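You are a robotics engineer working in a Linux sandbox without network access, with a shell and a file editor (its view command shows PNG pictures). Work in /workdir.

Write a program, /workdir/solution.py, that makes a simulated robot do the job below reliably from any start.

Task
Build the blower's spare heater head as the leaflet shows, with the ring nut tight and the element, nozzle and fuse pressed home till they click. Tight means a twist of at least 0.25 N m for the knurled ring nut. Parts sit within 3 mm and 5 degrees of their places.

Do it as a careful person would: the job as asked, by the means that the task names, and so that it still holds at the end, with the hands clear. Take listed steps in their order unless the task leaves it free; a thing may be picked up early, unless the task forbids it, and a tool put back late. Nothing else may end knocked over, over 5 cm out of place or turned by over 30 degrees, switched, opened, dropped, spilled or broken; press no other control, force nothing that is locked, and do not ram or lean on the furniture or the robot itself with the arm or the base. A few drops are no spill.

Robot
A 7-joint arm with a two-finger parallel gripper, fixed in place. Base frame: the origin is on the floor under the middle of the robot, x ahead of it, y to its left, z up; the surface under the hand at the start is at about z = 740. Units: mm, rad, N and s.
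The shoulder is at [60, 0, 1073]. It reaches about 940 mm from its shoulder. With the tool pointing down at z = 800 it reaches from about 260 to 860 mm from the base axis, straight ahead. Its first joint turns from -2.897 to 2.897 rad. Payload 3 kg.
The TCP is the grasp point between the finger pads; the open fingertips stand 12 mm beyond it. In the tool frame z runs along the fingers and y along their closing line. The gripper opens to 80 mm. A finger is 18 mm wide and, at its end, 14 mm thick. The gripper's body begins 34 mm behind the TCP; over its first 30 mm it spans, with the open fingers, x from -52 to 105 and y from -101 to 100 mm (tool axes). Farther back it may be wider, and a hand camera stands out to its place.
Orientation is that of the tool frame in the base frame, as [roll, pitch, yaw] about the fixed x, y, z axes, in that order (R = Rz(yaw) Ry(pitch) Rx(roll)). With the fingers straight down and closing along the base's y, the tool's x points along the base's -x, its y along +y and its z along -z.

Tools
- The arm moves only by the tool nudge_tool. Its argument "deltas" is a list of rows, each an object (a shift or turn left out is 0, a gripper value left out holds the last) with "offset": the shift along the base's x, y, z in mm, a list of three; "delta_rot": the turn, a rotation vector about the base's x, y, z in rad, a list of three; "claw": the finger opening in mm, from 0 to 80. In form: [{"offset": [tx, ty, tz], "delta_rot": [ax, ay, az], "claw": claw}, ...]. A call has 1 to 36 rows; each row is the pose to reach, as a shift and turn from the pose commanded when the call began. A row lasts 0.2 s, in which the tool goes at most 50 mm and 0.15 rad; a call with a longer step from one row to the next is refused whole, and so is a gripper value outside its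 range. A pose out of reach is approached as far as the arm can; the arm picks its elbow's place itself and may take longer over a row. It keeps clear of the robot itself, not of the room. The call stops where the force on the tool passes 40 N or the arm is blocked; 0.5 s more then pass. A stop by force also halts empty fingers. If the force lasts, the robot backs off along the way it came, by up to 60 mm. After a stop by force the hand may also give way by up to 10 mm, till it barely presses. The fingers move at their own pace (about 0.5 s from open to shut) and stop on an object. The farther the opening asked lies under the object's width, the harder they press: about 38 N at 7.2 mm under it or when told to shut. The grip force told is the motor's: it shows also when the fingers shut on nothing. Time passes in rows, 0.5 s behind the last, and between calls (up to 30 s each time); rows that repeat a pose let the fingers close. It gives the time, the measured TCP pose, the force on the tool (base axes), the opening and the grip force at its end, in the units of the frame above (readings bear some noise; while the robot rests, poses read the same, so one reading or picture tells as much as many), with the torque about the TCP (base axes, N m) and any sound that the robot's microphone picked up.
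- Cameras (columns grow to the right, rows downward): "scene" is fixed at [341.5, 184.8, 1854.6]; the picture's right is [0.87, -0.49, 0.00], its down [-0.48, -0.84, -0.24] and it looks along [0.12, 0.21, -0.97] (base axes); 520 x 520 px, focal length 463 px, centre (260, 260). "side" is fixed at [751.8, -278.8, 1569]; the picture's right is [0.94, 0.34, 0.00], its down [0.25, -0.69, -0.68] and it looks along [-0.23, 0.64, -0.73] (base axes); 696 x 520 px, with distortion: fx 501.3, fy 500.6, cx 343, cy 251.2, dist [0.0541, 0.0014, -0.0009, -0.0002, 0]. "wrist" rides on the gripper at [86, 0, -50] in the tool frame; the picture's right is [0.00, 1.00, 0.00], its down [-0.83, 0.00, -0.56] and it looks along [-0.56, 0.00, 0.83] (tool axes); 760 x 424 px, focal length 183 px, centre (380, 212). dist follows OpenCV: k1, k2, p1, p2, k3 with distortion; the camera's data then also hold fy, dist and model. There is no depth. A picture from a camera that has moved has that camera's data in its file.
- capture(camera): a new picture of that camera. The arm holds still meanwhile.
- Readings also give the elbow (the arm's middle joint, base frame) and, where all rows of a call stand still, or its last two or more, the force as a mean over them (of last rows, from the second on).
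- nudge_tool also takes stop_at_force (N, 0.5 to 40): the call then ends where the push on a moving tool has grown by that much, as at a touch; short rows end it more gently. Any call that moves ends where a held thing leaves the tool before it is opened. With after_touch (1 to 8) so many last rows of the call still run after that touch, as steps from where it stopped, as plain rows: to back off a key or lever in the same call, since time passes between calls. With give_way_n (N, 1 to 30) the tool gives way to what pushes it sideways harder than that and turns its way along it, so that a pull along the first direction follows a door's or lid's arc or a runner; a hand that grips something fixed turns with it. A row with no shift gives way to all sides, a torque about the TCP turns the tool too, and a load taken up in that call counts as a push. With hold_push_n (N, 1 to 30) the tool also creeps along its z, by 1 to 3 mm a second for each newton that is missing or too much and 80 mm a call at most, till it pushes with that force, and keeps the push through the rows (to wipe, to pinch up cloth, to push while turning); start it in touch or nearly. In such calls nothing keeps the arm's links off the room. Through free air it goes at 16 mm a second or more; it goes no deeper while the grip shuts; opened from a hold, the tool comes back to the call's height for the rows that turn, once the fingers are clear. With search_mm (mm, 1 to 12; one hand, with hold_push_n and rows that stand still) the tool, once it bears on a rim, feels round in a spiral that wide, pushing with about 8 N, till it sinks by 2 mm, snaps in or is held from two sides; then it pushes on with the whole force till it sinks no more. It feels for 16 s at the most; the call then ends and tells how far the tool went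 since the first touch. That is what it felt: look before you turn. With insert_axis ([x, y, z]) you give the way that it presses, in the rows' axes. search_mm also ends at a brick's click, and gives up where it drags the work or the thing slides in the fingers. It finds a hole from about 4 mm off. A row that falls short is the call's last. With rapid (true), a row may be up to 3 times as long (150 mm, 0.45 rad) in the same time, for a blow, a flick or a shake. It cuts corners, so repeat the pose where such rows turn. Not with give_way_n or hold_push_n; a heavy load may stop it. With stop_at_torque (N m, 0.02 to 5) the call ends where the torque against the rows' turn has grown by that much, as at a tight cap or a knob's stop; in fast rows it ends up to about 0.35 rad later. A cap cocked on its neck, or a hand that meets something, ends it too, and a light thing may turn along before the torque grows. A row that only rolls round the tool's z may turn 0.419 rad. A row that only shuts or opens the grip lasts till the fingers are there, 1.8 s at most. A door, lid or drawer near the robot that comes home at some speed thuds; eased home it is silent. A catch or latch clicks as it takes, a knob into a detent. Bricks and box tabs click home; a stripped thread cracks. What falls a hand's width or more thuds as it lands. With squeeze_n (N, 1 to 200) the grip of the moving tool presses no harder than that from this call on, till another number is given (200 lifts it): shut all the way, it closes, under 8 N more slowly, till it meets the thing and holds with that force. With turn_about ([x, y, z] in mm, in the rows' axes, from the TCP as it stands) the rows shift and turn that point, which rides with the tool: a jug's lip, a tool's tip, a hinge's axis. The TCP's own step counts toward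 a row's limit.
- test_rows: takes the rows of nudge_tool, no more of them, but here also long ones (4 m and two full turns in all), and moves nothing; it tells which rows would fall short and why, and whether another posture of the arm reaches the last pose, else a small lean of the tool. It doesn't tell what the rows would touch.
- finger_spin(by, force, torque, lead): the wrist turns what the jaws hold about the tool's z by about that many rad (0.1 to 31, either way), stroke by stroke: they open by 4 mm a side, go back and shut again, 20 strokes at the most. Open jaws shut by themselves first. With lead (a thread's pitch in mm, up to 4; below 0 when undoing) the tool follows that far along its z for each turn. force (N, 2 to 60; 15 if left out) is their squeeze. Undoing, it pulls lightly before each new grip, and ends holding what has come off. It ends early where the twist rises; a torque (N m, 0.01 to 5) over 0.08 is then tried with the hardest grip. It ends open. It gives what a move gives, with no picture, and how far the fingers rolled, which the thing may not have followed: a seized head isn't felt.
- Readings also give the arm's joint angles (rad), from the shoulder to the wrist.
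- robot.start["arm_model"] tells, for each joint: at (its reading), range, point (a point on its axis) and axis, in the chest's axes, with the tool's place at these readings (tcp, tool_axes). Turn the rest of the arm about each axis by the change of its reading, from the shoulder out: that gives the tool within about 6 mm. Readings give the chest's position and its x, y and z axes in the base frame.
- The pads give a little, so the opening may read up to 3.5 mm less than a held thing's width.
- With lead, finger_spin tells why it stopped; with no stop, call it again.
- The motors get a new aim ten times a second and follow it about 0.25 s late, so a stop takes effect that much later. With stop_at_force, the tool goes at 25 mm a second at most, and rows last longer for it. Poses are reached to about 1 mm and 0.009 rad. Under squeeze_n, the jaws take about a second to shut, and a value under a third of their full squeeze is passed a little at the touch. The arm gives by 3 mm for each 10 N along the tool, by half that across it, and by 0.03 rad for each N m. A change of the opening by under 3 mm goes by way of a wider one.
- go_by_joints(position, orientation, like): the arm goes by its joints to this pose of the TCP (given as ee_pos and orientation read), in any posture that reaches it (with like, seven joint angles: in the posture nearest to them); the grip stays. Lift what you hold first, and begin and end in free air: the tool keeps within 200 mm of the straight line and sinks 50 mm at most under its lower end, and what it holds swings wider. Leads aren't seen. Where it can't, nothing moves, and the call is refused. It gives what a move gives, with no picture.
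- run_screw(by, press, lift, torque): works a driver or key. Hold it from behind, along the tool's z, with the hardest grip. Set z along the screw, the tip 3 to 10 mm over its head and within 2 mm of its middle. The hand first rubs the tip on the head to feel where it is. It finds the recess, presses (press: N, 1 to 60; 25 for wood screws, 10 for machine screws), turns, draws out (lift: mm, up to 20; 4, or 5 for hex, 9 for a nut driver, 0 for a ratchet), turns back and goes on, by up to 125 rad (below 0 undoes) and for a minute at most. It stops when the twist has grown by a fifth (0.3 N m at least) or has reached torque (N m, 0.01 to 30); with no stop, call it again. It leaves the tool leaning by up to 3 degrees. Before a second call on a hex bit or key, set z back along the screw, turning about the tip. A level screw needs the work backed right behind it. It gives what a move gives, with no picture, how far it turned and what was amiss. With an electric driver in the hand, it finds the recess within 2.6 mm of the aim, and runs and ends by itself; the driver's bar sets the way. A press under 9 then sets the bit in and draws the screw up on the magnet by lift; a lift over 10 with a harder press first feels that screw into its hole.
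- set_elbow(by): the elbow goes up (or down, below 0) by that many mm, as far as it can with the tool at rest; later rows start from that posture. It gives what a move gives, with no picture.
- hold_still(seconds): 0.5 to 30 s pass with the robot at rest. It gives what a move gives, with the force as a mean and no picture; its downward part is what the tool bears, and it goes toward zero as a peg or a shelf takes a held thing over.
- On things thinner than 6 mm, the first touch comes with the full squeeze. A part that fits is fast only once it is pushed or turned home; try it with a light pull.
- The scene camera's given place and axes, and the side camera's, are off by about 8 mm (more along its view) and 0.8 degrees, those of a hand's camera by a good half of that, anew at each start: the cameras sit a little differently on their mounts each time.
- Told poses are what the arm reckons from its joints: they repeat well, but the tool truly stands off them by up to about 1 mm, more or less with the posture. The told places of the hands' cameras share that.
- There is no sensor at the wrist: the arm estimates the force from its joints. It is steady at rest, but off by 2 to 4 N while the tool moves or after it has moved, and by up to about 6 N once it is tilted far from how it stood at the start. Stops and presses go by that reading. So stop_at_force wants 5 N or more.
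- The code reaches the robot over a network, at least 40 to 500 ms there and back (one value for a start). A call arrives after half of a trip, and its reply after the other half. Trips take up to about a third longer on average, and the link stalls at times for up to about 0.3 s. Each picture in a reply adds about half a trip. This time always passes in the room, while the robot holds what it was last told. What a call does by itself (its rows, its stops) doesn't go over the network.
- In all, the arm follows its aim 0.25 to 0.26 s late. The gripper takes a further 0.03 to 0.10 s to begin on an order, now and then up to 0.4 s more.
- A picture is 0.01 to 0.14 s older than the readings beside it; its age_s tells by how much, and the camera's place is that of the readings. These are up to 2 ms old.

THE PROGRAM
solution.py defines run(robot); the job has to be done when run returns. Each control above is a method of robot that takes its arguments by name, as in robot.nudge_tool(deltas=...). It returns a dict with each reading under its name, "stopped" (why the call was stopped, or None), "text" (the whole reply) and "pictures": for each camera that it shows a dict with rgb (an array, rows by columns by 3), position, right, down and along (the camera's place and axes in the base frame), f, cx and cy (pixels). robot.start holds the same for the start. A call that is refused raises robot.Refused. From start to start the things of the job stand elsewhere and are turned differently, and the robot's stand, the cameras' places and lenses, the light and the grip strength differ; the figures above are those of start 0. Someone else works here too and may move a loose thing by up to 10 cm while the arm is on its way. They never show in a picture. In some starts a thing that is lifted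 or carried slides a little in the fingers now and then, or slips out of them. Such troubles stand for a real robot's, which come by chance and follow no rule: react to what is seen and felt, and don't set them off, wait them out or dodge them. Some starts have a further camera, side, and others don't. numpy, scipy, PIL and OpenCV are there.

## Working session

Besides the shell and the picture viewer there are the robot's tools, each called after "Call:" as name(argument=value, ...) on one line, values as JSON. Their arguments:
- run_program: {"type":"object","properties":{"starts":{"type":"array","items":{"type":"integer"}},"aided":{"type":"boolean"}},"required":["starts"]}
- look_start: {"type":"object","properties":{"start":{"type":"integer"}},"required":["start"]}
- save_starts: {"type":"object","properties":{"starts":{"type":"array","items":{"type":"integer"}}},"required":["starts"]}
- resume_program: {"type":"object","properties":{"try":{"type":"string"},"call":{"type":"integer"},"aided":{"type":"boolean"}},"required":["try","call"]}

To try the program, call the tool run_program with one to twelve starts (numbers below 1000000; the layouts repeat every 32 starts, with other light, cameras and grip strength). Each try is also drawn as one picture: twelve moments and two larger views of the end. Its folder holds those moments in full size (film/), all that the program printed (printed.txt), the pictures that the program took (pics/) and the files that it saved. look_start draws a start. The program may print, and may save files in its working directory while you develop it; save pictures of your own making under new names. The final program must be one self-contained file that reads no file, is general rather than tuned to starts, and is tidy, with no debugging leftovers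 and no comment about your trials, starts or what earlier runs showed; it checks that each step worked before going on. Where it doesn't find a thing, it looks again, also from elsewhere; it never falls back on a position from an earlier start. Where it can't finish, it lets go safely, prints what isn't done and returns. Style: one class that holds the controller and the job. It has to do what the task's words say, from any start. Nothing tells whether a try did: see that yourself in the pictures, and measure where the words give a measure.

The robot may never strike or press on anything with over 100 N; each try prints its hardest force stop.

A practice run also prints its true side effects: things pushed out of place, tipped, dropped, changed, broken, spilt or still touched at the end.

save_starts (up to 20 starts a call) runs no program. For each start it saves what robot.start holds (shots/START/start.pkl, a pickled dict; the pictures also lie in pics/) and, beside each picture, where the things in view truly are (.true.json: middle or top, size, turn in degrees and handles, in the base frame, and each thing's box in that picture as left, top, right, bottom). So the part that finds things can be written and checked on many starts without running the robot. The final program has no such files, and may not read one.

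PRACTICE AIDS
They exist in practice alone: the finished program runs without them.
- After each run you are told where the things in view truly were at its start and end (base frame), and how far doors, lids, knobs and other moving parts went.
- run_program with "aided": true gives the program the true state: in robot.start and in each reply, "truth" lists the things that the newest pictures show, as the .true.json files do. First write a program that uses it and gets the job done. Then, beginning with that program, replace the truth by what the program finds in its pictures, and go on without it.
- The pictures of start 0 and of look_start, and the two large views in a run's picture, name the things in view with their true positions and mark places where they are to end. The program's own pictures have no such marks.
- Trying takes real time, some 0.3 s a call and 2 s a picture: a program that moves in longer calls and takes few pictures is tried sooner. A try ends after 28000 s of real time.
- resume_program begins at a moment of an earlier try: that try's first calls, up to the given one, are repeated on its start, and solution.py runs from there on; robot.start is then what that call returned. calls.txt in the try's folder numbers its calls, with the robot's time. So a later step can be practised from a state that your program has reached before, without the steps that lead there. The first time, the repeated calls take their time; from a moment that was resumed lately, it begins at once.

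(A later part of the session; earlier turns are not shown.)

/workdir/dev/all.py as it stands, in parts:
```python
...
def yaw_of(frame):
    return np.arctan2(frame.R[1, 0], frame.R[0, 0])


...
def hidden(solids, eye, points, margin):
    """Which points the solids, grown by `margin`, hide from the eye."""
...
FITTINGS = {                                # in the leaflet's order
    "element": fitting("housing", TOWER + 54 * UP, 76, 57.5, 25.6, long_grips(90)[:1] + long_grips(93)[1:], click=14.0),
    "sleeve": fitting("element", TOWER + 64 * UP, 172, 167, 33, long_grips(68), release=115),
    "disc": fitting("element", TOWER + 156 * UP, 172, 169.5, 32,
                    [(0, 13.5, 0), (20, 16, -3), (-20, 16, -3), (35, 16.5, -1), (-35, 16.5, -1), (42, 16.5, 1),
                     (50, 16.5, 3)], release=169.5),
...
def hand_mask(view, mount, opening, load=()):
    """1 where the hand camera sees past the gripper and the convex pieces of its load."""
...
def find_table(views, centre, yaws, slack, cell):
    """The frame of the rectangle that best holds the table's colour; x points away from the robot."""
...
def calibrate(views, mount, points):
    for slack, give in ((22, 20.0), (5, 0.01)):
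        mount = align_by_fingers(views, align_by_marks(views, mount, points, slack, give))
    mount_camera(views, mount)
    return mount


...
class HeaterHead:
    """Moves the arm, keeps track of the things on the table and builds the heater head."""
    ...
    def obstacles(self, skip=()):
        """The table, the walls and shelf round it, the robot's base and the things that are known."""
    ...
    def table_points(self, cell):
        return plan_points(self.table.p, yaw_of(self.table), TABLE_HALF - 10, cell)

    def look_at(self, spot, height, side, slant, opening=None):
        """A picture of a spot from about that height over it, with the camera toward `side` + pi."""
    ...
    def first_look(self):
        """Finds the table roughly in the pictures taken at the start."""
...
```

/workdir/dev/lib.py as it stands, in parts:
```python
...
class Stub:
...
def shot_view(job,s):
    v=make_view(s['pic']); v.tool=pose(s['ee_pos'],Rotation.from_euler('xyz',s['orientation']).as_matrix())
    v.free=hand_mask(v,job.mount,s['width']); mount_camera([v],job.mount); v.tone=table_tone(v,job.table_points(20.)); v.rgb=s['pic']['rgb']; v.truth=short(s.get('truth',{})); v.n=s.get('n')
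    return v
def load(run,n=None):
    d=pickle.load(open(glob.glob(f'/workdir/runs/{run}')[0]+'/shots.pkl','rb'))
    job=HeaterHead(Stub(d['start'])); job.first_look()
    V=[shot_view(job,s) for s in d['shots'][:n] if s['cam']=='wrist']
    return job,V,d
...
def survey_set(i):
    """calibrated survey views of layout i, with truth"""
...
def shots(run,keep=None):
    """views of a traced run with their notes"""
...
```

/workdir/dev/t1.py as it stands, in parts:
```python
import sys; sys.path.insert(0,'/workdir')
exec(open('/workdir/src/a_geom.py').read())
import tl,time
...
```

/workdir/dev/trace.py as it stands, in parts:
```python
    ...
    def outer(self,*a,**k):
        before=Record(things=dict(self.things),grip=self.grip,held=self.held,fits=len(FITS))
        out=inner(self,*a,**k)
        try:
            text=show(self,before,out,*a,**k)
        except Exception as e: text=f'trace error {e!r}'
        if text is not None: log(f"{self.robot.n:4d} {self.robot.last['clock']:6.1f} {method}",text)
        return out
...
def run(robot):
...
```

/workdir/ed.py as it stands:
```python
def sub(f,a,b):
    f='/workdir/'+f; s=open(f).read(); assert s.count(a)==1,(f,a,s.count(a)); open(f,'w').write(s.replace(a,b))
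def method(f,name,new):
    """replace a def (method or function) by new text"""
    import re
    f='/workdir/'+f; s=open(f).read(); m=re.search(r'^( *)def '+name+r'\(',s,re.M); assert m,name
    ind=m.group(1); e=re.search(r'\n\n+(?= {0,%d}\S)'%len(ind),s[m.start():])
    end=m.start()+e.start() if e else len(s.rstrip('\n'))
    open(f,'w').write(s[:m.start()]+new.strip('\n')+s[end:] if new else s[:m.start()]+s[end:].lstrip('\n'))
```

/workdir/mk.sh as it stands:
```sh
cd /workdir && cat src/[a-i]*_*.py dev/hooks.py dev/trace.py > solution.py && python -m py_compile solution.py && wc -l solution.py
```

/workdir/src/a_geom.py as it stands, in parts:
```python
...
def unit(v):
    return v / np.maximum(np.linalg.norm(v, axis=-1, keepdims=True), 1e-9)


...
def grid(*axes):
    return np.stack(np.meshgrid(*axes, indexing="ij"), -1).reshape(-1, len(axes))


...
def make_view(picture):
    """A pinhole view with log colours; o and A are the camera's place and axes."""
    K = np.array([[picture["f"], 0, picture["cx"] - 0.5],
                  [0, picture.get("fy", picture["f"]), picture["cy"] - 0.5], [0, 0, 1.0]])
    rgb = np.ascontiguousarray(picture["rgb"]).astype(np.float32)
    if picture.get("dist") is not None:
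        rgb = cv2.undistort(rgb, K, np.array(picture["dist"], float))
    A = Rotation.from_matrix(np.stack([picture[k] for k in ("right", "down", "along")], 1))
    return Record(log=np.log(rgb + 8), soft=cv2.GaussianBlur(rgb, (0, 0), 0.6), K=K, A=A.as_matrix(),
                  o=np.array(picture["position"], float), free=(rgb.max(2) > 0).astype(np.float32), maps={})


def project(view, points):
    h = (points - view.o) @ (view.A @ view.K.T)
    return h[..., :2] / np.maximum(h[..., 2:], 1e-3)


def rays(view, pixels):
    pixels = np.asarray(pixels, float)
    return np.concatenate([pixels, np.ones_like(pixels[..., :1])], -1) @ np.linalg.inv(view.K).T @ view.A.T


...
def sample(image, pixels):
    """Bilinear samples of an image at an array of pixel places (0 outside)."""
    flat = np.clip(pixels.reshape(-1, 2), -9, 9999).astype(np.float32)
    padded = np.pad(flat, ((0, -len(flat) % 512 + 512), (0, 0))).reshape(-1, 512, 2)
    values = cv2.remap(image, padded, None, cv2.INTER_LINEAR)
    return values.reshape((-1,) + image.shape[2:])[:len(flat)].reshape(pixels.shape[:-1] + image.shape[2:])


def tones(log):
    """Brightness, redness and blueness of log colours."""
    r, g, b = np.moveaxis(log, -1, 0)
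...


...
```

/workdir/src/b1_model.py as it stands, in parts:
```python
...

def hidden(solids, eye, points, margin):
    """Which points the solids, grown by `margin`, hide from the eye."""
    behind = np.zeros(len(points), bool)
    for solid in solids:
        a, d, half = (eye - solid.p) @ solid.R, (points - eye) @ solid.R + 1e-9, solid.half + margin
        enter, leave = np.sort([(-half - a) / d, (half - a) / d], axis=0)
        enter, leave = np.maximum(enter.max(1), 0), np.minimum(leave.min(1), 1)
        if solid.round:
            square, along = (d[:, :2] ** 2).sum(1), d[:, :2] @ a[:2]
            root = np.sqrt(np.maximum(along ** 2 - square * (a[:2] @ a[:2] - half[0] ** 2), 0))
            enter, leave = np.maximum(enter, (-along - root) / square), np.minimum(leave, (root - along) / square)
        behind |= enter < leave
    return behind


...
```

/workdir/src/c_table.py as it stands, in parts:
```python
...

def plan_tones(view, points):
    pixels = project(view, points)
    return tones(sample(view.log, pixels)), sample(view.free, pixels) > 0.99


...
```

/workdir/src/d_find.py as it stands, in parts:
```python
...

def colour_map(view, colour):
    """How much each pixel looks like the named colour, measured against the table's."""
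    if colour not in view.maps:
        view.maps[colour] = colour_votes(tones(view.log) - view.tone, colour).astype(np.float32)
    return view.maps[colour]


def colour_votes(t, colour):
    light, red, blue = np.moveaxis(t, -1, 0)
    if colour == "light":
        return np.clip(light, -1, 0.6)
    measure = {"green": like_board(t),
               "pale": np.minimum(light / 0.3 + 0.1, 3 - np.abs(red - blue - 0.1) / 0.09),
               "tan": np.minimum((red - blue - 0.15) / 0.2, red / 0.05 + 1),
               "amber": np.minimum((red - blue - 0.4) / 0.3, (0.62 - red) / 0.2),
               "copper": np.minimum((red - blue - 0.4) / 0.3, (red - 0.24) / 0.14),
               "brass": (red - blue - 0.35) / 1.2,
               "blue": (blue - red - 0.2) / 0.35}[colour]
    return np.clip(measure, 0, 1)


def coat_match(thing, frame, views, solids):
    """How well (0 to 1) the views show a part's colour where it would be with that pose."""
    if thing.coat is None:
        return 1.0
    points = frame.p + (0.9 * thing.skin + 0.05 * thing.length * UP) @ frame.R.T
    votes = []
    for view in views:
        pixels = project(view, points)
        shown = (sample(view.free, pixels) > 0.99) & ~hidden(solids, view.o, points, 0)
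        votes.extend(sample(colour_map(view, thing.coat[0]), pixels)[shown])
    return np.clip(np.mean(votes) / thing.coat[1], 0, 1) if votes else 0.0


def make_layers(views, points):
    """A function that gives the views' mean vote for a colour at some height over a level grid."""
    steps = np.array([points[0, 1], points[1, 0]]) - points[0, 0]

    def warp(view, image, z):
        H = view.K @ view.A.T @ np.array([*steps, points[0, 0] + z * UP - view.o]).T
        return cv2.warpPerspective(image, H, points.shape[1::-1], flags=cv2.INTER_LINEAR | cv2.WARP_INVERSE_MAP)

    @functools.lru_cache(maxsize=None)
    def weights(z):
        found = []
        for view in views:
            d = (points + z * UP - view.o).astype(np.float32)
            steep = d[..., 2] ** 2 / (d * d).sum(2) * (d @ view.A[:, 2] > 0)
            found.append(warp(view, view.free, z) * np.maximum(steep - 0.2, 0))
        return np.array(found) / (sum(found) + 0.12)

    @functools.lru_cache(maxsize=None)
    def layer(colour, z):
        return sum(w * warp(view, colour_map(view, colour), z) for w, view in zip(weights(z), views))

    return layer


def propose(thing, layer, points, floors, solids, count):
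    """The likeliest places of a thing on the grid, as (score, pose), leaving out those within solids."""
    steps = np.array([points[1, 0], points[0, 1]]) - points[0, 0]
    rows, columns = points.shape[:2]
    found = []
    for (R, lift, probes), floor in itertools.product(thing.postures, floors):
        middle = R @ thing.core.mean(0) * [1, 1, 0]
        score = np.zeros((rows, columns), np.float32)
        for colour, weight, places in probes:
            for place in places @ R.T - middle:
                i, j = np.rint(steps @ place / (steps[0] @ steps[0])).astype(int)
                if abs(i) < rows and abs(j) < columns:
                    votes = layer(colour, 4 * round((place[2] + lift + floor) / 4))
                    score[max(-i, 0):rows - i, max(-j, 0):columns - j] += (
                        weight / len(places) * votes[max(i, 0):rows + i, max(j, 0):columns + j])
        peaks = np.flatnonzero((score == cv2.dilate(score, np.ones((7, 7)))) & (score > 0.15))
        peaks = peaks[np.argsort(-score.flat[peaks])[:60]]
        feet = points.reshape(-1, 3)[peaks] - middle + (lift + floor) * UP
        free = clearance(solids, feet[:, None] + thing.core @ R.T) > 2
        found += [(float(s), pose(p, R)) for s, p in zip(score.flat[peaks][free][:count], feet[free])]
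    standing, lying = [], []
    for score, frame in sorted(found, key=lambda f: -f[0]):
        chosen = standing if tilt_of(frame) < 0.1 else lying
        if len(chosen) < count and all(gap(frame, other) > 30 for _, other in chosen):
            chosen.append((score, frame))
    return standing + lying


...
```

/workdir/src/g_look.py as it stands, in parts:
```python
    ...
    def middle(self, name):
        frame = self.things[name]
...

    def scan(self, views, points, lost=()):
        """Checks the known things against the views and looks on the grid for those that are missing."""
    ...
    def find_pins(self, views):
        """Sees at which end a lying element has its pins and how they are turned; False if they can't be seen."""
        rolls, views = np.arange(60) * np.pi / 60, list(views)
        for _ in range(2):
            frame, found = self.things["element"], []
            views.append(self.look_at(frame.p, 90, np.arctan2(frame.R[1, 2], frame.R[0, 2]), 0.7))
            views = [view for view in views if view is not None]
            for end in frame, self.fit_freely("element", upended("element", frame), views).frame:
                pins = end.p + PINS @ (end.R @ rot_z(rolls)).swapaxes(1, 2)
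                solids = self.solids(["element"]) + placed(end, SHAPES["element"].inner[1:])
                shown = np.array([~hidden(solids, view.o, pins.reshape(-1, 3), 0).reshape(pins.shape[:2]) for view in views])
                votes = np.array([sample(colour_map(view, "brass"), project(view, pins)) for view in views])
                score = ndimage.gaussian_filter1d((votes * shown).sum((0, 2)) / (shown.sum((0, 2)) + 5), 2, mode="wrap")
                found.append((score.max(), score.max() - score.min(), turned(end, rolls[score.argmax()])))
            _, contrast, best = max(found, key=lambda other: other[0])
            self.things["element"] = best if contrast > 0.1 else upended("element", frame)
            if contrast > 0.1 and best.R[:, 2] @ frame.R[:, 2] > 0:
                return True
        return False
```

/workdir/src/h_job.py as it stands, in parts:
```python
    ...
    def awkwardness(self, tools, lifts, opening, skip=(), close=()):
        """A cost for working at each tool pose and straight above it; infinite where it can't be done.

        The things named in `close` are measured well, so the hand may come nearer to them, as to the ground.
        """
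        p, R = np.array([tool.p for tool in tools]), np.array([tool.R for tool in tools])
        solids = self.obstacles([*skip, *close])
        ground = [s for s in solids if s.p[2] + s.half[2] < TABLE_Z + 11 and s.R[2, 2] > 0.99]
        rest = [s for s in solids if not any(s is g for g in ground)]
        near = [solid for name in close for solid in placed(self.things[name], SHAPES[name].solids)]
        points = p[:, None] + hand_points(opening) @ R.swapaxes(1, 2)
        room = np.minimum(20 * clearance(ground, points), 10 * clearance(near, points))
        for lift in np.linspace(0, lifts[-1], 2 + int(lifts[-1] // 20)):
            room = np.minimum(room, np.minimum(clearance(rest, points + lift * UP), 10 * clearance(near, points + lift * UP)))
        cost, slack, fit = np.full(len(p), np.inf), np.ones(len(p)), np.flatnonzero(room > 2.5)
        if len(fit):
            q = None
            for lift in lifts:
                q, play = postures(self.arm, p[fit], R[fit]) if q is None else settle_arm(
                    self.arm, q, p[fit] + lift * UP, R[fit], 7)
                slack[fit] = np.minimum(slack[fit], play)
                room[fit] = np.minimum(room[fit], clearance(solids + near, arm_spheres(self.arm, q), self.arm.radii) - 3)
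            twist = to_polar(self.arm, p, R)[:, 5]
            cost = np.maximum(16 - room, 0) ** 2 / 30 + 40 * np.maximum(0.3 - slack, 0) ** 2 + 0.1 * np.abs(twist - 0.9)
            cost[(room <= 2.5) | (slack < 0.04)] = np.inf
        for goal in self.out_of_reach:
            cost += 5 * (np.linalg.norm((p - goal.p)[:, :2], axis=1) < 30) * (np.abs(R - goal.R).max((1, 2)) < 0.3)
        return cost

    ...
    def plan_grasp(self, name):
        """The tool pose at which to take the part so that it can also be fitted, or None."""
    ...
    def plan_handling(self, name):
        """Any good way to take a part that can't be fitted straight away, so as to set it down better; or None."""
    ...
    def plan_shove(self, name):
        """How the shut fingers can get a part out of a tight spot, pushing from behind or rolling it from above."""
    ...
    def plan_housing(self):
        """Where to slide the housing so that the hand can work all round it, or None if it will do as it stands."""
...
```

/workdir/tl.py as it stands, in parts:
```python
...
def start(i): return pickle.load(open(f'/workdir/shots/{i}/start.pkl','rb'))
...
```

Call:
run_program(starts=[76,77,78,79,80,81,82,83,84,85,86,87])

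```text
start 76: the simulator could not run this start; take another

start 77: the simulator could not run this start; take another

start 78: the simulator could not run this start; take another

start 79: the simulator could not run this start; take another

start 80: the simulator could not run this start; take another

start 81: the simulator could not run this start; take another

start 82: the simulator could not run this start; take another

start 83: the simulator could not run this start; take another

start 84: the simulator could not run this start; take another

start 85: the program ran to its end; ended at 922 s after 436 calls; force stops 0; side effects: none; picture: runs/034_start85/film.png
truly, at the start (base frame, mm): heater housing middle [524.0, -48.0, 778.0], turned -159.0 degrees; mica sleeve middle [555.0, 85.0, 785.0], turned 100.0 degrees; diffuser disc middle [742.0, -64.0, 746.0], turned -110.0 degrees; ribbed guard middle [766.0, -332.0, 800.0], turned -146.0 degrees; heating element middle [616.0, 222.0, 810.0], turned -77.0 degrees; knurled ring nut middle [698.0, -435.0, 757.0], turned -177.0 degrees; copper nozzle middle [779.0, -180.0, 766.0], turned -130.0 degrees; thermal fuse middle [585.0, -364.0, 769.0], turned 10.0 degrees; guard board middle [598.0, -452.0, 755.0], turned -90.0 degrees
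truly, at the end (base frame, mm): heater housing middle [524.0, -47.0, 778.0], turned -160.0 degrees; mica sleeve middle [534.0, -33.0, 849.0], turned 91.0 degrees; diffuser disc middle [534.0, -33.0, 902.0], turned -104.0 degrees; ribbed guard middle [534.0, -33.0, 876.0], turned -141.0 degrees; heating element middle [534.0, -33.0, 853.0], turned -160.0 degrees; knurled ring nut middle [534.0, -33.0, 814.0], turned 157.0 degrees; copper nozzle middle [534.0, -33.0, 947.0], turned -128.0 degrees; thermal fuse middle [476.0, -54.0, 791.0], turned -105.0 degrees; element board middle [561.0, 260.0, 757.0], turned -77.0 degrees
The heater head is built.
922 s

start 86: the simulator could not run this start; take another

start 87: the simulator could not run this start; take another
```

```bash
cd /workdir; free -m; ps aux --sort=-rss | head -8 | cut -c1-160; ls -la runs/034_* | head -60; df -h /workdir /tmp | cat
```

```text
               total        used        free      shared  buff/cache   available
Mem:            3984         343        3587          13         279        3641
Swap:              0           0           0
USER       PID %CPU %MEM    VSZ   RSS TTY      STAT START   TIME COMMAND
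root         1  0.4  0.3  66776 14432 ?        S<Ll 07:32   3:40 /process_api --firecracker-init --addr 0.0.0.0:2024 --max-ws-buffer-size 32768 --block-local-co
agent    21313  0.0  0.1   7112  4208 ?        R    20:03   0:00 ps aux --sort=-rss
agent    21315  0.0  0.0   7696  3416 ?        S    20:03   0:00 cut -c1-160
agent    21314  0.0  0.0   7696  3332 ?        S    20:03   0:00 head -8
agent    21308  0.0  0.0   6104  3324 ?        S    20:03   0:00 bash /dev/fd/3
agent      446  0.0  0.0   6104  3288 ?        Ss   07:32   0:00 bash /dev/fd/3
runs/034_start76:
total 132
drwxr-xr-x  4 agent agent   4096 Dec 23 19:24 .
drwxr-xr-x 92 agent agent   4096 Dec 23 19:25 ..
drwxr-xr-x  2 agent agent   4096 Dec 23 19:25 .link
-rw-r--r--  1 agent agent    300 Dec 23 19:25 log.txt
drwxr-xr-x  2 agent agent   4096 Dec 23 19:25 pics
-rw-r--r--  1 agent agent      0 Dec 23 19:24 printed.txt
-rw-r--r--  1 agent agent 112045 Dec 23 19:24 solution.py

runs/034_start77:
total 132
drwxr-xr-x  4 agent agent   4096 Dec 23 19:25 .
drwxr-xr-x 92 agent agent   4096 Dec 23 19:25 ..
drwxr-xr-x  2 agent agent   4096 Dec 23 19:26 .link
-rw-r--r--  1 agent agent    451 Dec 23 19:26 log.txt
drwxr-xr-x  2 agent agent   4096 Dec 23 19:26 pics
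-rw-r--r--  1 agent agent      0 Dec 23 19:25 printed.txt
-rw-r--r--  1 agent agent 112045 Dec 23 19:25 solution.py

runs/034_start78:
total 132
drwxr-xr-x  4 agent agent   4096 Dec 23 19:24 .
drwxr-xr-x 92 agent agent   4096 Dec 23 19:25 ..
drwxr-xr-x  2 agent agent   4096 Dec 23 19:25 .link
-rw-r--r--  1 agent agent    375 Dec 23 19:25 log.txt
drwxr-xr-x  2 agent agent   4096 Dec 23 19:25 pics
-rw-r--r--  1 agent agent      0 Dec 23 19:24 printed.txt
-rw-r--r--  1 agent agent 112045 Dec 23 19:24 solution.py

runs/034_start79:
total 132
drwxr-xr-x  4 agent agent   4096 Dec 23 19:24 .
drwxr-xr-x 92 agent agent   4096 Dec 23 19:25 ..
drwxr-xr-x  2 agent agent   4096 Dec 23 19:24 .link
-rw-r--r--  1 agent agent    320 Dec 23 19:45 log.txt
drwxr-xr-x  2 agent agent   4096 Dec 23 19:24 pics
-rw-r--r--  1 agent agent      0 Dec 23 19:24 printed.txt
-rw-r--r--  1 agent agent 112045 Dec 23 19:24 solution.py

runs/034_start80:
total 132
drwxr-xr-x  4 agent agent   4096 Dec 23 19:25 .
drwxr-xr-x 92 agent agent   4096 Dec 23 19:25 ..
drwxr-xr-x  2 agent agent   4096 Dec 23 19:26 .link
-rw-r--r--  1 agent agent    450 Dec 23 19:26 log.txt
drwxr-xr-x  2 agent agent   4096 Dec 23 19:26 pics
-rw-r--r--  1 agent agent      0 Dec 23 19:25 printed.txt
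-rw-r--r--  1 agent agent 112045 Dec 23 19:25 solution.py

runs/034_start81:
total 132
drwxr-xr-x  4 agent agent   4096 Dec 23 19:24 .
drwxr-xr-x 92 agent agent   4096 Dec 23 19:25 ..
drwxr-xr-x  2 agent agent   4096 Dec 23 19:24 .link
-rw-r--r--  1 agent agent    245 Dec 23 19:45 log.txt
drwxr-xr-x  2 agent agent   4096 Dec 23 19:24 pics
-rw-r--r--  1 agent agent      0 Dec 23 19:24 printed.txt
-rw-r--r--  1 agent agent 112045 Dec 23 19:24 solution.py

Filesystem      Size  Used Avail Use% Mounted on
/dev/vda        252G  7.2G   74G   9% /
/dev/vda        252G  7.2G   74G   9% /
```

```bash
cd /workdir && for s in 76 77 79 81 86; do echo == $s; cat runs/034_start$s/log.txt | cut -c1-300; ls runs/034_start$s/pics | wc -l; done
```

```text
== 76
   2    6.4 swing_joints True q[ 0.02 -0.02 -0.5   2.11 -0.11  1.28 -0.38]
   5   10.0 swing_joints True q[ 0.02 -0.02 -0.5   2.11 -0.11  1.28 -0.38]
  16   29.8 swing_joints True q[ 0.76  0.7   0.04  1.15 -0.2   1.11 -2.36]
  26   44.5 swing_joints True q[-0.3   0.16 -0.01  1.97 -0.22  0.83 -2.3 ]
22
== 77
   0    0.0 swing_joints False q[ 0.05 -0.31 -0.41  2.54 -0.15  0.89 -0.24]
   2    4.1 swing_joints True q[-0.29 -0.05 -0.18  2.15 -0.11  1.27 -0.38]
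   9   13.3 swing_joints True q[ 0.54  0.07  0.16  2.   -0.12  1.31 -0.38]
  13   18.2 swing_joints True q[ 0.97  0.76  0.03  0.96 -0.12  1.65 -0.43]
  17   24.8 swing_joints True q[ 0.73  0.77  0.08  1.04 -0.23  1.16 -2.36]
  27   37.6 swing_joints True q[-0.3   0.15 -0.01  1.99 -0.22  0.83 -2.29]
22
== 79
   2    5.6 swing_joints True q[-0.77  0.33 -0.01  1.65 -0.1   1.4  -0.41]
   9   15.2 swing_joints True q[ 0.3  -0.2   0.01  2.32 -0.11  1.25 -0.37]
  13   20.4 swing_joints True q[ 0.75  0.18  0.05  1.86 -0.11  1.33 -0.39]
  23   34.9 swing_joints True q[-0.15  0.09 -0.06  2.07 -0.22  0.8  -2.3 ]
  28   39.8 survey 
22
== 81
   8   14.6 swing_joints True q[ 1.12  0.21  0.07  1.82 -0.12  1.34 -0.39]
  15   26.4 swing_joints True q[ 1.37  0.92  0.04  0.78 -0.21  1.26 -2.39]
  25   40.4 swing_joints True q[ 0.41  0.67  0.    1.21 -0.19  1.09 -2.37]
  27   41.6 survey 
22
== 86
   5    9.3 swing_joints True q[-0.03 -0.28 -0.05  2.4  -0.12  1.25 -0.35]
   9   14.6 swing_joints True q[-0.54  0.07 -0.11  2.01 -0.1   1.29 -0.4 ]
  19   32.5 swing_joints True q[-0.43  0.2   0.    1.91 -0.22  0.84 -2.3 ]
  26   41.6 swing_joints True q[ 0.26  0.06  0.14  2.11 -0.23  0.79 -2.28]
22
```

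```bash
cd /workdir && dmesg 2>/dev/null | tail -5; cat > dev/t52.py <<'E'
exec(open('/workdir/dev/lib.py').read())
import resource,tracemalloc
def mem(tag):
    cur,peak=tracemalloc.get_traced_memory(); tracemalloc.reset_peak()
    print(f'{tag:14s} rss peak {resource.getrusage(0).ru_maxrss/1e3:.0f} MB  traced now {cur/1e6:.0f} peak {peak/1e6:.0f}  cpu {time.process_time():.1f}')
tracemalloc.start(); mem('import')
d=pickle.load(open('/workdir/runs/019_start14/shots.pkl','rb')); mem('load')
job=HeaterHead(Stub(d['start'])); job.first_look(); mem('first')
V=[shot_view(job,s) for s in d['shots'][:8]]; mem('views')
job.mount=calibrate(V,job.mount,job.table_points(1.5)); mem('calib')
for v in V: v.free=hand_mask(v,job.mount,80.)
job.table=find_table(V,job.table.p,yaw_of(job.table)+np.radians(np.arange(-2,2.1,0.5)),30,4.0); mem('table')
job.scan(V,job.table_points(3.0)); mem('scan')
del V; import gc; mem('del'); gc.collect(); mem('gc')
job.plan_housing(); mem('housing')
for n in FITTINGS:
    job.plan_grasp(n); mem('grasp '+n)
job.plan_handling('nut'); mem('handling'); job.plan_handling('guard'); mem('handling'); job.plan_shove('nut'); mem('shove')
job.look_at(job.middle('nut'),150,0.,.5) if 0 else None
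E
OMP_NUM_THREADS=1 python dev/t52.py
```

```text
import         rss peak 96 MB  traced now 0 peak 0  cpu 0.6
load           rss peak 106 MB  traced now 11 peak 11  cpu 0.6
first          rss peak 171 MB  traced now 12 peak 63  cpu 1.8
views          rss peak 198 MB  traced now 84 peak 90  cpu 2.1
calib          rss peak 268 MB  traced now 84 peak 155  cpu 5.6
table          rss peak 268 MB  traced now 85 peak 113  cpu 6.5
scan           rss peak 401 MB  traced now 157 peak 291  cpu 103.6
del            rss peak 401 MB  traced now 31 peak 157  cpu 103.7
gc             rss peak 401 MB  traced now 31 peak 31  cpu 103.7
housing        rss peak 401 MB  traced now 31 peak 38  cpu 107.1
grasp element  rss peak 401 MB  traced now 31 peak 33  cpu 107.3
grasp sleeve   rss peak 401 MB  traced now 31 peak 33  cpu 107.4
grasp disc     rss peak 401 MB  traced now 31 peak 33  cpu 107.6
grasp guard    rss peak 401 MB  traced now 31 peak 33  cpu 107.8
grasp nut      rss peak 401 MB  traced now 31 peak 40  cpu 108.1
grasp nozzle   rss peak 401 MB  traced now 31 peak 33  cpu 108.4
grasp fuse     rss peak 401 MB  traced now 31 peak 33  cpu 108.7
handling       rss peak 421 MB  traced now 31 peak 154  cpu 114.7
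handling       rss peak 421 MB  traced now 31 peak 96  cpu 118.8
shove          rss peak 421 MB  traced now 31 peak 37  cpu 120.1
```

```bash
cd /workdir && cat > /tmp/e3.py <<'E'
from ed import *
import re
s=open('src/d_find.py').read()
a=s.index('def colour_map('); b=s.index('def colour_votes(')
s=s[:a]+s[b:]
s=s.replace('''def colour_votes(t, colour):
    light, red, blue''','''def colour_votes(t, colour):
    """How much tones, measured against the table's, look like the named colour."""
    light, red, blue''')
s=s.replace('''        pixels = project(view, points)
        shown = (sample(view.free, pixels) > 0.99) & ~hidden(solids, view.o, points, 0)
        votes.extend(sample(colour_map(view, thing.coat[0]), pixels)[shown])
''','''        t, seen = tones_at(view, points)
        votes.extend(colour_votes(t - view.tone, thing.coat[0])[seen & ~hidden(solids, view.o, points, 0)])
''')
a=s.index('    @functools.lru_cache(maxsize=None)\n    def weights(z)'); b=s.index('def propose(')
s=s[:a]+'''    def weight(view):
        """A view counts where it is free and looks down steeply."""
        fall = -unit(rays(view, grid(*map(np.arange, view.free.shape))[:, ::-1]))[:, 2].reshape(view.free.shape)
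        return (view.free * np.maximum(fall * np.abs(fall) - 0.2, 0)).astype(np.float32)

    weights = [weight(view) for view in views]

    @functools.lru_cache(maxsize=2)
    def votes(colour):
        return [w * colour_votes(tones(view.log) - view.tone, colour) for view, w in zip(views, weights)]

    @functools.lru_cache(maxsize=48)
    def layer(colour, z):
        total, count = (sum(warp(*pair, z) for pair in zip(views, images)) for images in (votes(colour), weights))
        return total / (count + 0.12)

    return layer


'''+s[b:]
open('src/d_find.py','w').write(s)
for f in ('src/c_table.py',):
    t=open(f).read().replace('plan_tones','tones_at'); open(f,'w').write(t)
sub('src/c_table.py','''def tones_at(view, points):
''','''def tones_at(view, points):
    """The tones that a view shows at points in space, and which of them it has in free sight."""
''')
sub('src/g_look.py','''votes = np.array([sample(colour_map(view, "brass"), project(view, pins)) for view in views])''','''votes = np.array([colour_votes(tones_at(view, pins)[0] - view.tone, "brass") for view in views])''')
sub('src/a_geom.py',", maps={})",")")
sub('src/h_job.py','''        p, R = np.array([tool.p for tool in tools]), np.array([tool.R for tool in tools])
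        solids = self.obstacles([*skip, *close])''','''        if len(tools) > 400:
            return np.concatenate([self.awkwardness(tools[k:k + 400], lifts, opening, skip, close)
                                   for k in range(0, len(tools), 400)])
        p, R = np.array([tool.p for tool in tools]), np.array([tool.R for tool in tools])
        solids = self.obstacles([*skip, *close])''')
E
python /tmp/e3.py; grep -n "colour_map\|plan_tones\|maps" src/*.py dev/*.py | grep -v "^dev/all" | cut -c1-120; sed -i 's/tracemalloc.start(); //' dev/t52.py; OMP_NUM_THREADS=1 python dev/t52.py; cat dev/t6.py
```

```text
dev/lib.py:142:            c.W=[Record(**{**vars(w),'free':w.free.astype(np.float32)},log=np.log(w.rgb.astype(np.float32
dev/t3.py:19:            tt,seen=plan_tones(v,P); dd=c-v.o
dev/t3.py:24:            tt,seen=plan_tones(v,P); dd=P[0]-v.o
dev/t38.py:6:        px=project(v,P); ok=(sample(v.free,px)>.99)&~hidden(c.job.solids([c.name]),v.o,P,0); vs.append(samp
dev/t5.py:11:                t,seen=plan_tones(v,P); d=c-v.o
dev/t5.py:19:                t,seen=plan_tones(v,P); seen&=np.linalg.norm(P-v.o,axis=2)<600
import         rss peak 96 MB  traced now 0 peak 0  cpu 0.4
load           rss peak 106 MB  traced now 0 peak 0  cpu 0.4
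first          rss peak 171 MB  traced now 0 peak 0  cpu 1.3
views          rss peak 196 MB  traced now 0 peak 0  cpu 1.5
calib          rss peak 267 MB  traced now 0 peak 0  cpu 3.3
table          rss peak 267 MB  traced now 0 peak 0  cpu 4.0
scan           rss peak 272 MB  traced now 0 peak 0  cpu 41.4
del            rss peak 272 MB  traced now 0 peak 0  cpu 41.4
gc             rss peak 272 MB  traced now 0 peak 0  cpu 41.4
housing        rss peak 272 MB  traced now 0 peak 0  cpu 43.6
grasp element  rss peak 272 MB  traced now 0 peak 0  cpu 43.7
grasp sleeve   rss peak 272 MB  traced now 0 peak 0  cpu 43.8
grasp disc     rss peak 272 MB  traced now 0 peak 0  cpu 43.9
grasp guard    rss peak 272 MB  traced now 0 peak 0  cpu 44.0
grasp nut      rss peak 272 MB  traced now 0 peak 0  cpu 44.1
grasp nozzle   rss peak 272 MB  traced now 0 peak 0  cpu 44.2
grasp fuse     rss peak 272 MB  traced now 0 peak 0  cpu 44.3
handling       rss peak 272 MB  traced now 0 peak 0  cpu 48.5
handling       rss peak 272 MB  traced now 0 peak 0  cpu 50.6
shove          rss peak 272 MB  traced now 0 peak 0  cpu 51.1
exec(open('/workdir/dev/lib.py').read())
for i in map(int,sys.argv[1:]):
    job,V,T=survey_set(i); t0=time.time(); t=job.table
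    job.table=find_table(V,t.p,yaw_of(t)+np.radians(np.arange(-2,2.1,.5)),30,4.)
    job.scan(V,job.table_points(3.0)); line=f'{i}: tab {job.table.p[:2].round()} {np.degrees(yaw_of(job.table)):.1f}'
    for name in SHAPES:
        if name not in job.things: line+=f' {name} NONE'; continue
        f=job.things[name]; e,a=error(name,f,T)
        if np.linalg.norm(e)>2.2+3*(name=='leaflet') or abs(a)>3: line+=f' {name} {e.round()}{a:.0f}'
    absent=[]
    for name in FITTINGS:
        f=pose(job.table.p+job.table.R@[-330,-100,0]); absent.append(job.fit_freely(name,f,nearest(V,f.p,2)).support)
    print(line,f'absent {max(absent):.2f} {time.time()-t0:.0f}s',flush=True)
    pickle.dump((job.table,job.things),open(f'/workdir/dev/world_{i}.pkl','wb'))
```

```bash
cd /workdir && cat > dev/t53.py <<'E'
exec(open('/workdir/dev/lib.py').read())
import cProfile,pstats
job,V,T=survey_set(14); t=job.table
job.table=find_table(V,t.p,yaw_of(t)+np.radians(np.arange(-2,2.1,.5)),30,4.)
cProfile.run('job.scan(V,job.table_points(3.0))','/tmp/prof'); pstats.Stats('/tmp/prof').sort_stats('cumtime').print_stats(18)
E
OMP_NUM_THREADS=1 python dev/t53.py | tail -24 | cut -c1-140
```

```text
   Ordered by: cumulative time
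   List reduced from 310 to 18 due to restriction <18>

   ncalls  tottime  percall  cumtime  percall filename:lineno(function)
        1    0.000    0.000   40.594   40.594 {built-in method builtins.exec}
        1    0.001    0.001   40.594   40.594 <string>:1(<module>)
        1    0.002    0.002   40.592   40.592 /workdir/dev/all.py:1260(scan)
      171    0.007    0.000   36.805    0.215 /workdir/dev/all.py:1187(fit_freely)
      301    0.010    0.000   35.762    0.119 /workdir/dev/all.py:1184(fit)
      301    3.204    0.011   35.721    0.119 /workdir/dev/all.py:812(fit_outline)
     2050    0.613    0.000   30.054    0.015 /workdir/dev/all.py:825(measure)
    12300    0.912    0.000   21.473    0.002 /workdir/dev/all.py:779(outline)
       11    0.001    0.000   20.291    1.845 /workdir/dev/all.py:1233(fit_thoroughly)
    25350    7.846    0.000   17.529    0.001 /workdir/dev/all.py:209(hidden)
    12240    0.747    0.000    5.459    0.000 /workdir/dev/all.py:801(edge_profiles)
  1181816    4.897    0.000    4.897    0.000 {method 'reduce' of 'numpy.ufunc' objects}
    12396    0.144    0.000    4.405    0.000 {built-in method builtins.sum}
   336996    4.371    0.000    4.371    0.000 {method 'sort' of 'numpy.ndarray' objects}
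    50520    0.385    0.000    4.207    0.000 /workdir/dev/all.py:99(sample)
       11    1.263    0.115    3.648    0.332 /workdir/dev/all.py:749(propose)
    48960    0.410    0.000    3.348    0.000 /workdir/dev/all.py:806(<genexpr>)
```

```bash
cd /workdir && cat > /tmp/e4.py <<'E'
from ed import *
sub('src/b1_model.py' if 'def hidden' in open('src/b1_model.py').read() else 'src/a_geom.py','''    behind = np.zeros(len(points), bool)
    for solid in solids:
''','''    behind = np.zeros(len(points), bool)
    if not (len(points) and solids):
        return behind
    sight, centres = points.mean(0) - eye, np.array([solid.p for solid in solids]) - eye
    aside = np.linalg.norm(centres - np.outer(np.clip(centres @ sight / (sight @ sight), 0, 1), sight), axis=1)
    reach = np.linalg.norm(points - eye - sight, axis=1).max() + np.linalg.norm([s.half for s in solids], axis=1)
    for solid in itertools.compress(solids, aside < reach + 2 * abs(margin)):
''')
E
python /tmp/e4.py; OMP_NUM_THREADS=1 python dev/t53.py | grep -E 'scan|hidden' | cut -c1-140; (OMP_NUM_THREADS=1 python dev/t6.py 0 1 2 3 4 5 6 7 8 9 10 > /tmp/r1.txt &  OMP_NUM_THREADS=1 python dev/t6.py 11 12 13 14 15 16 17 18 19 20 21 > /tmp/r2.txt; wait); cat /tmp/r1.txt /tmp/r2.txt
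```

```text
        1    0.002    0.002   27.891   27.891 /workdir/dev/all.py:1265(scan)
    25350    2.084    0.000    5.191    0.000 /workdir/dev/all.py:209(hidden)
0: tab [600. 389.] 45.0 absent 0.10 22s
1: tab [651.   2.] 0.0 guard board [ 0. -0. -2.]1 absent 0.06 20s
2: tab [564. 424.] 44.5 absent 0.10 22s
3: tab [562. 496.] 45.0 disc [1. 0. 0.]6 absent 0.07 21s
4: tab [ 651. -100.] 0.0 absent 0.07 22s
5: tab [493. 495.] 45.0 absent 0.07 20s
6: tab [652. 154.] 0.0 absent 0.08 21s
7: tab [ 651. -201.] 0.0 absent 0.06 22s
8: tab [651. -96.] 0.0 absent 0.08 20s
9: tab [563. 424.] 45.0 absent 0.07 20s
10: tab [649. -97.] 0.0 absent 0.09 20s
11: tab [649. -96.] 0.0 absent 0.07 21s
12: tab [649. 153.] 0.0 absent 0.06 21s
13: tab [650. 148.] 0.0 nut [ 1. -0.  2.]0 absent 0.08 21s
14: tab [651.   2.] 0.0 absent 0.07 25s
15: tab [651. -50.] 0.0 absent 0.08 22s
16: tab [497. 497.] 45.0 absent 0.06 24s
17: tab [528. 532.] 45.0 absent 0.10 21s
18: tab [600. 462.] 45.0 absent 0.09 22s
19: tab [648.   1.] 0.0 housing [-2.  1.  1.]-0 sleeve [-2. -0.  1.]0 fuse [-1.  2.  1.]0 element [-2. -0.  1.]0 disc [-2. -1.  1.]0 nut [-1.  2.  3.]0 absent 0.10 22s
20: tab [648. -48.] 0.0 disc [ 0. -1. -0.]5 absent 0.07 22s
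21: tab [ 649. -146.] 0.0 guard board [-1. -0. -2.]0 absent 0.07 19s
```

```bash
cd /workdir && rm -rf runs/034_start7* runs/034_start8[0-467] && sh mk.sh && (for i in $(seq 1 150); do echo $(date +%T) $(free -m | awk '/Mem/{print $3}'); sleep 15; done > /tmp/mem.txt 2>&1 &) ; echo started
```

```text
2139 solution.py
started
```

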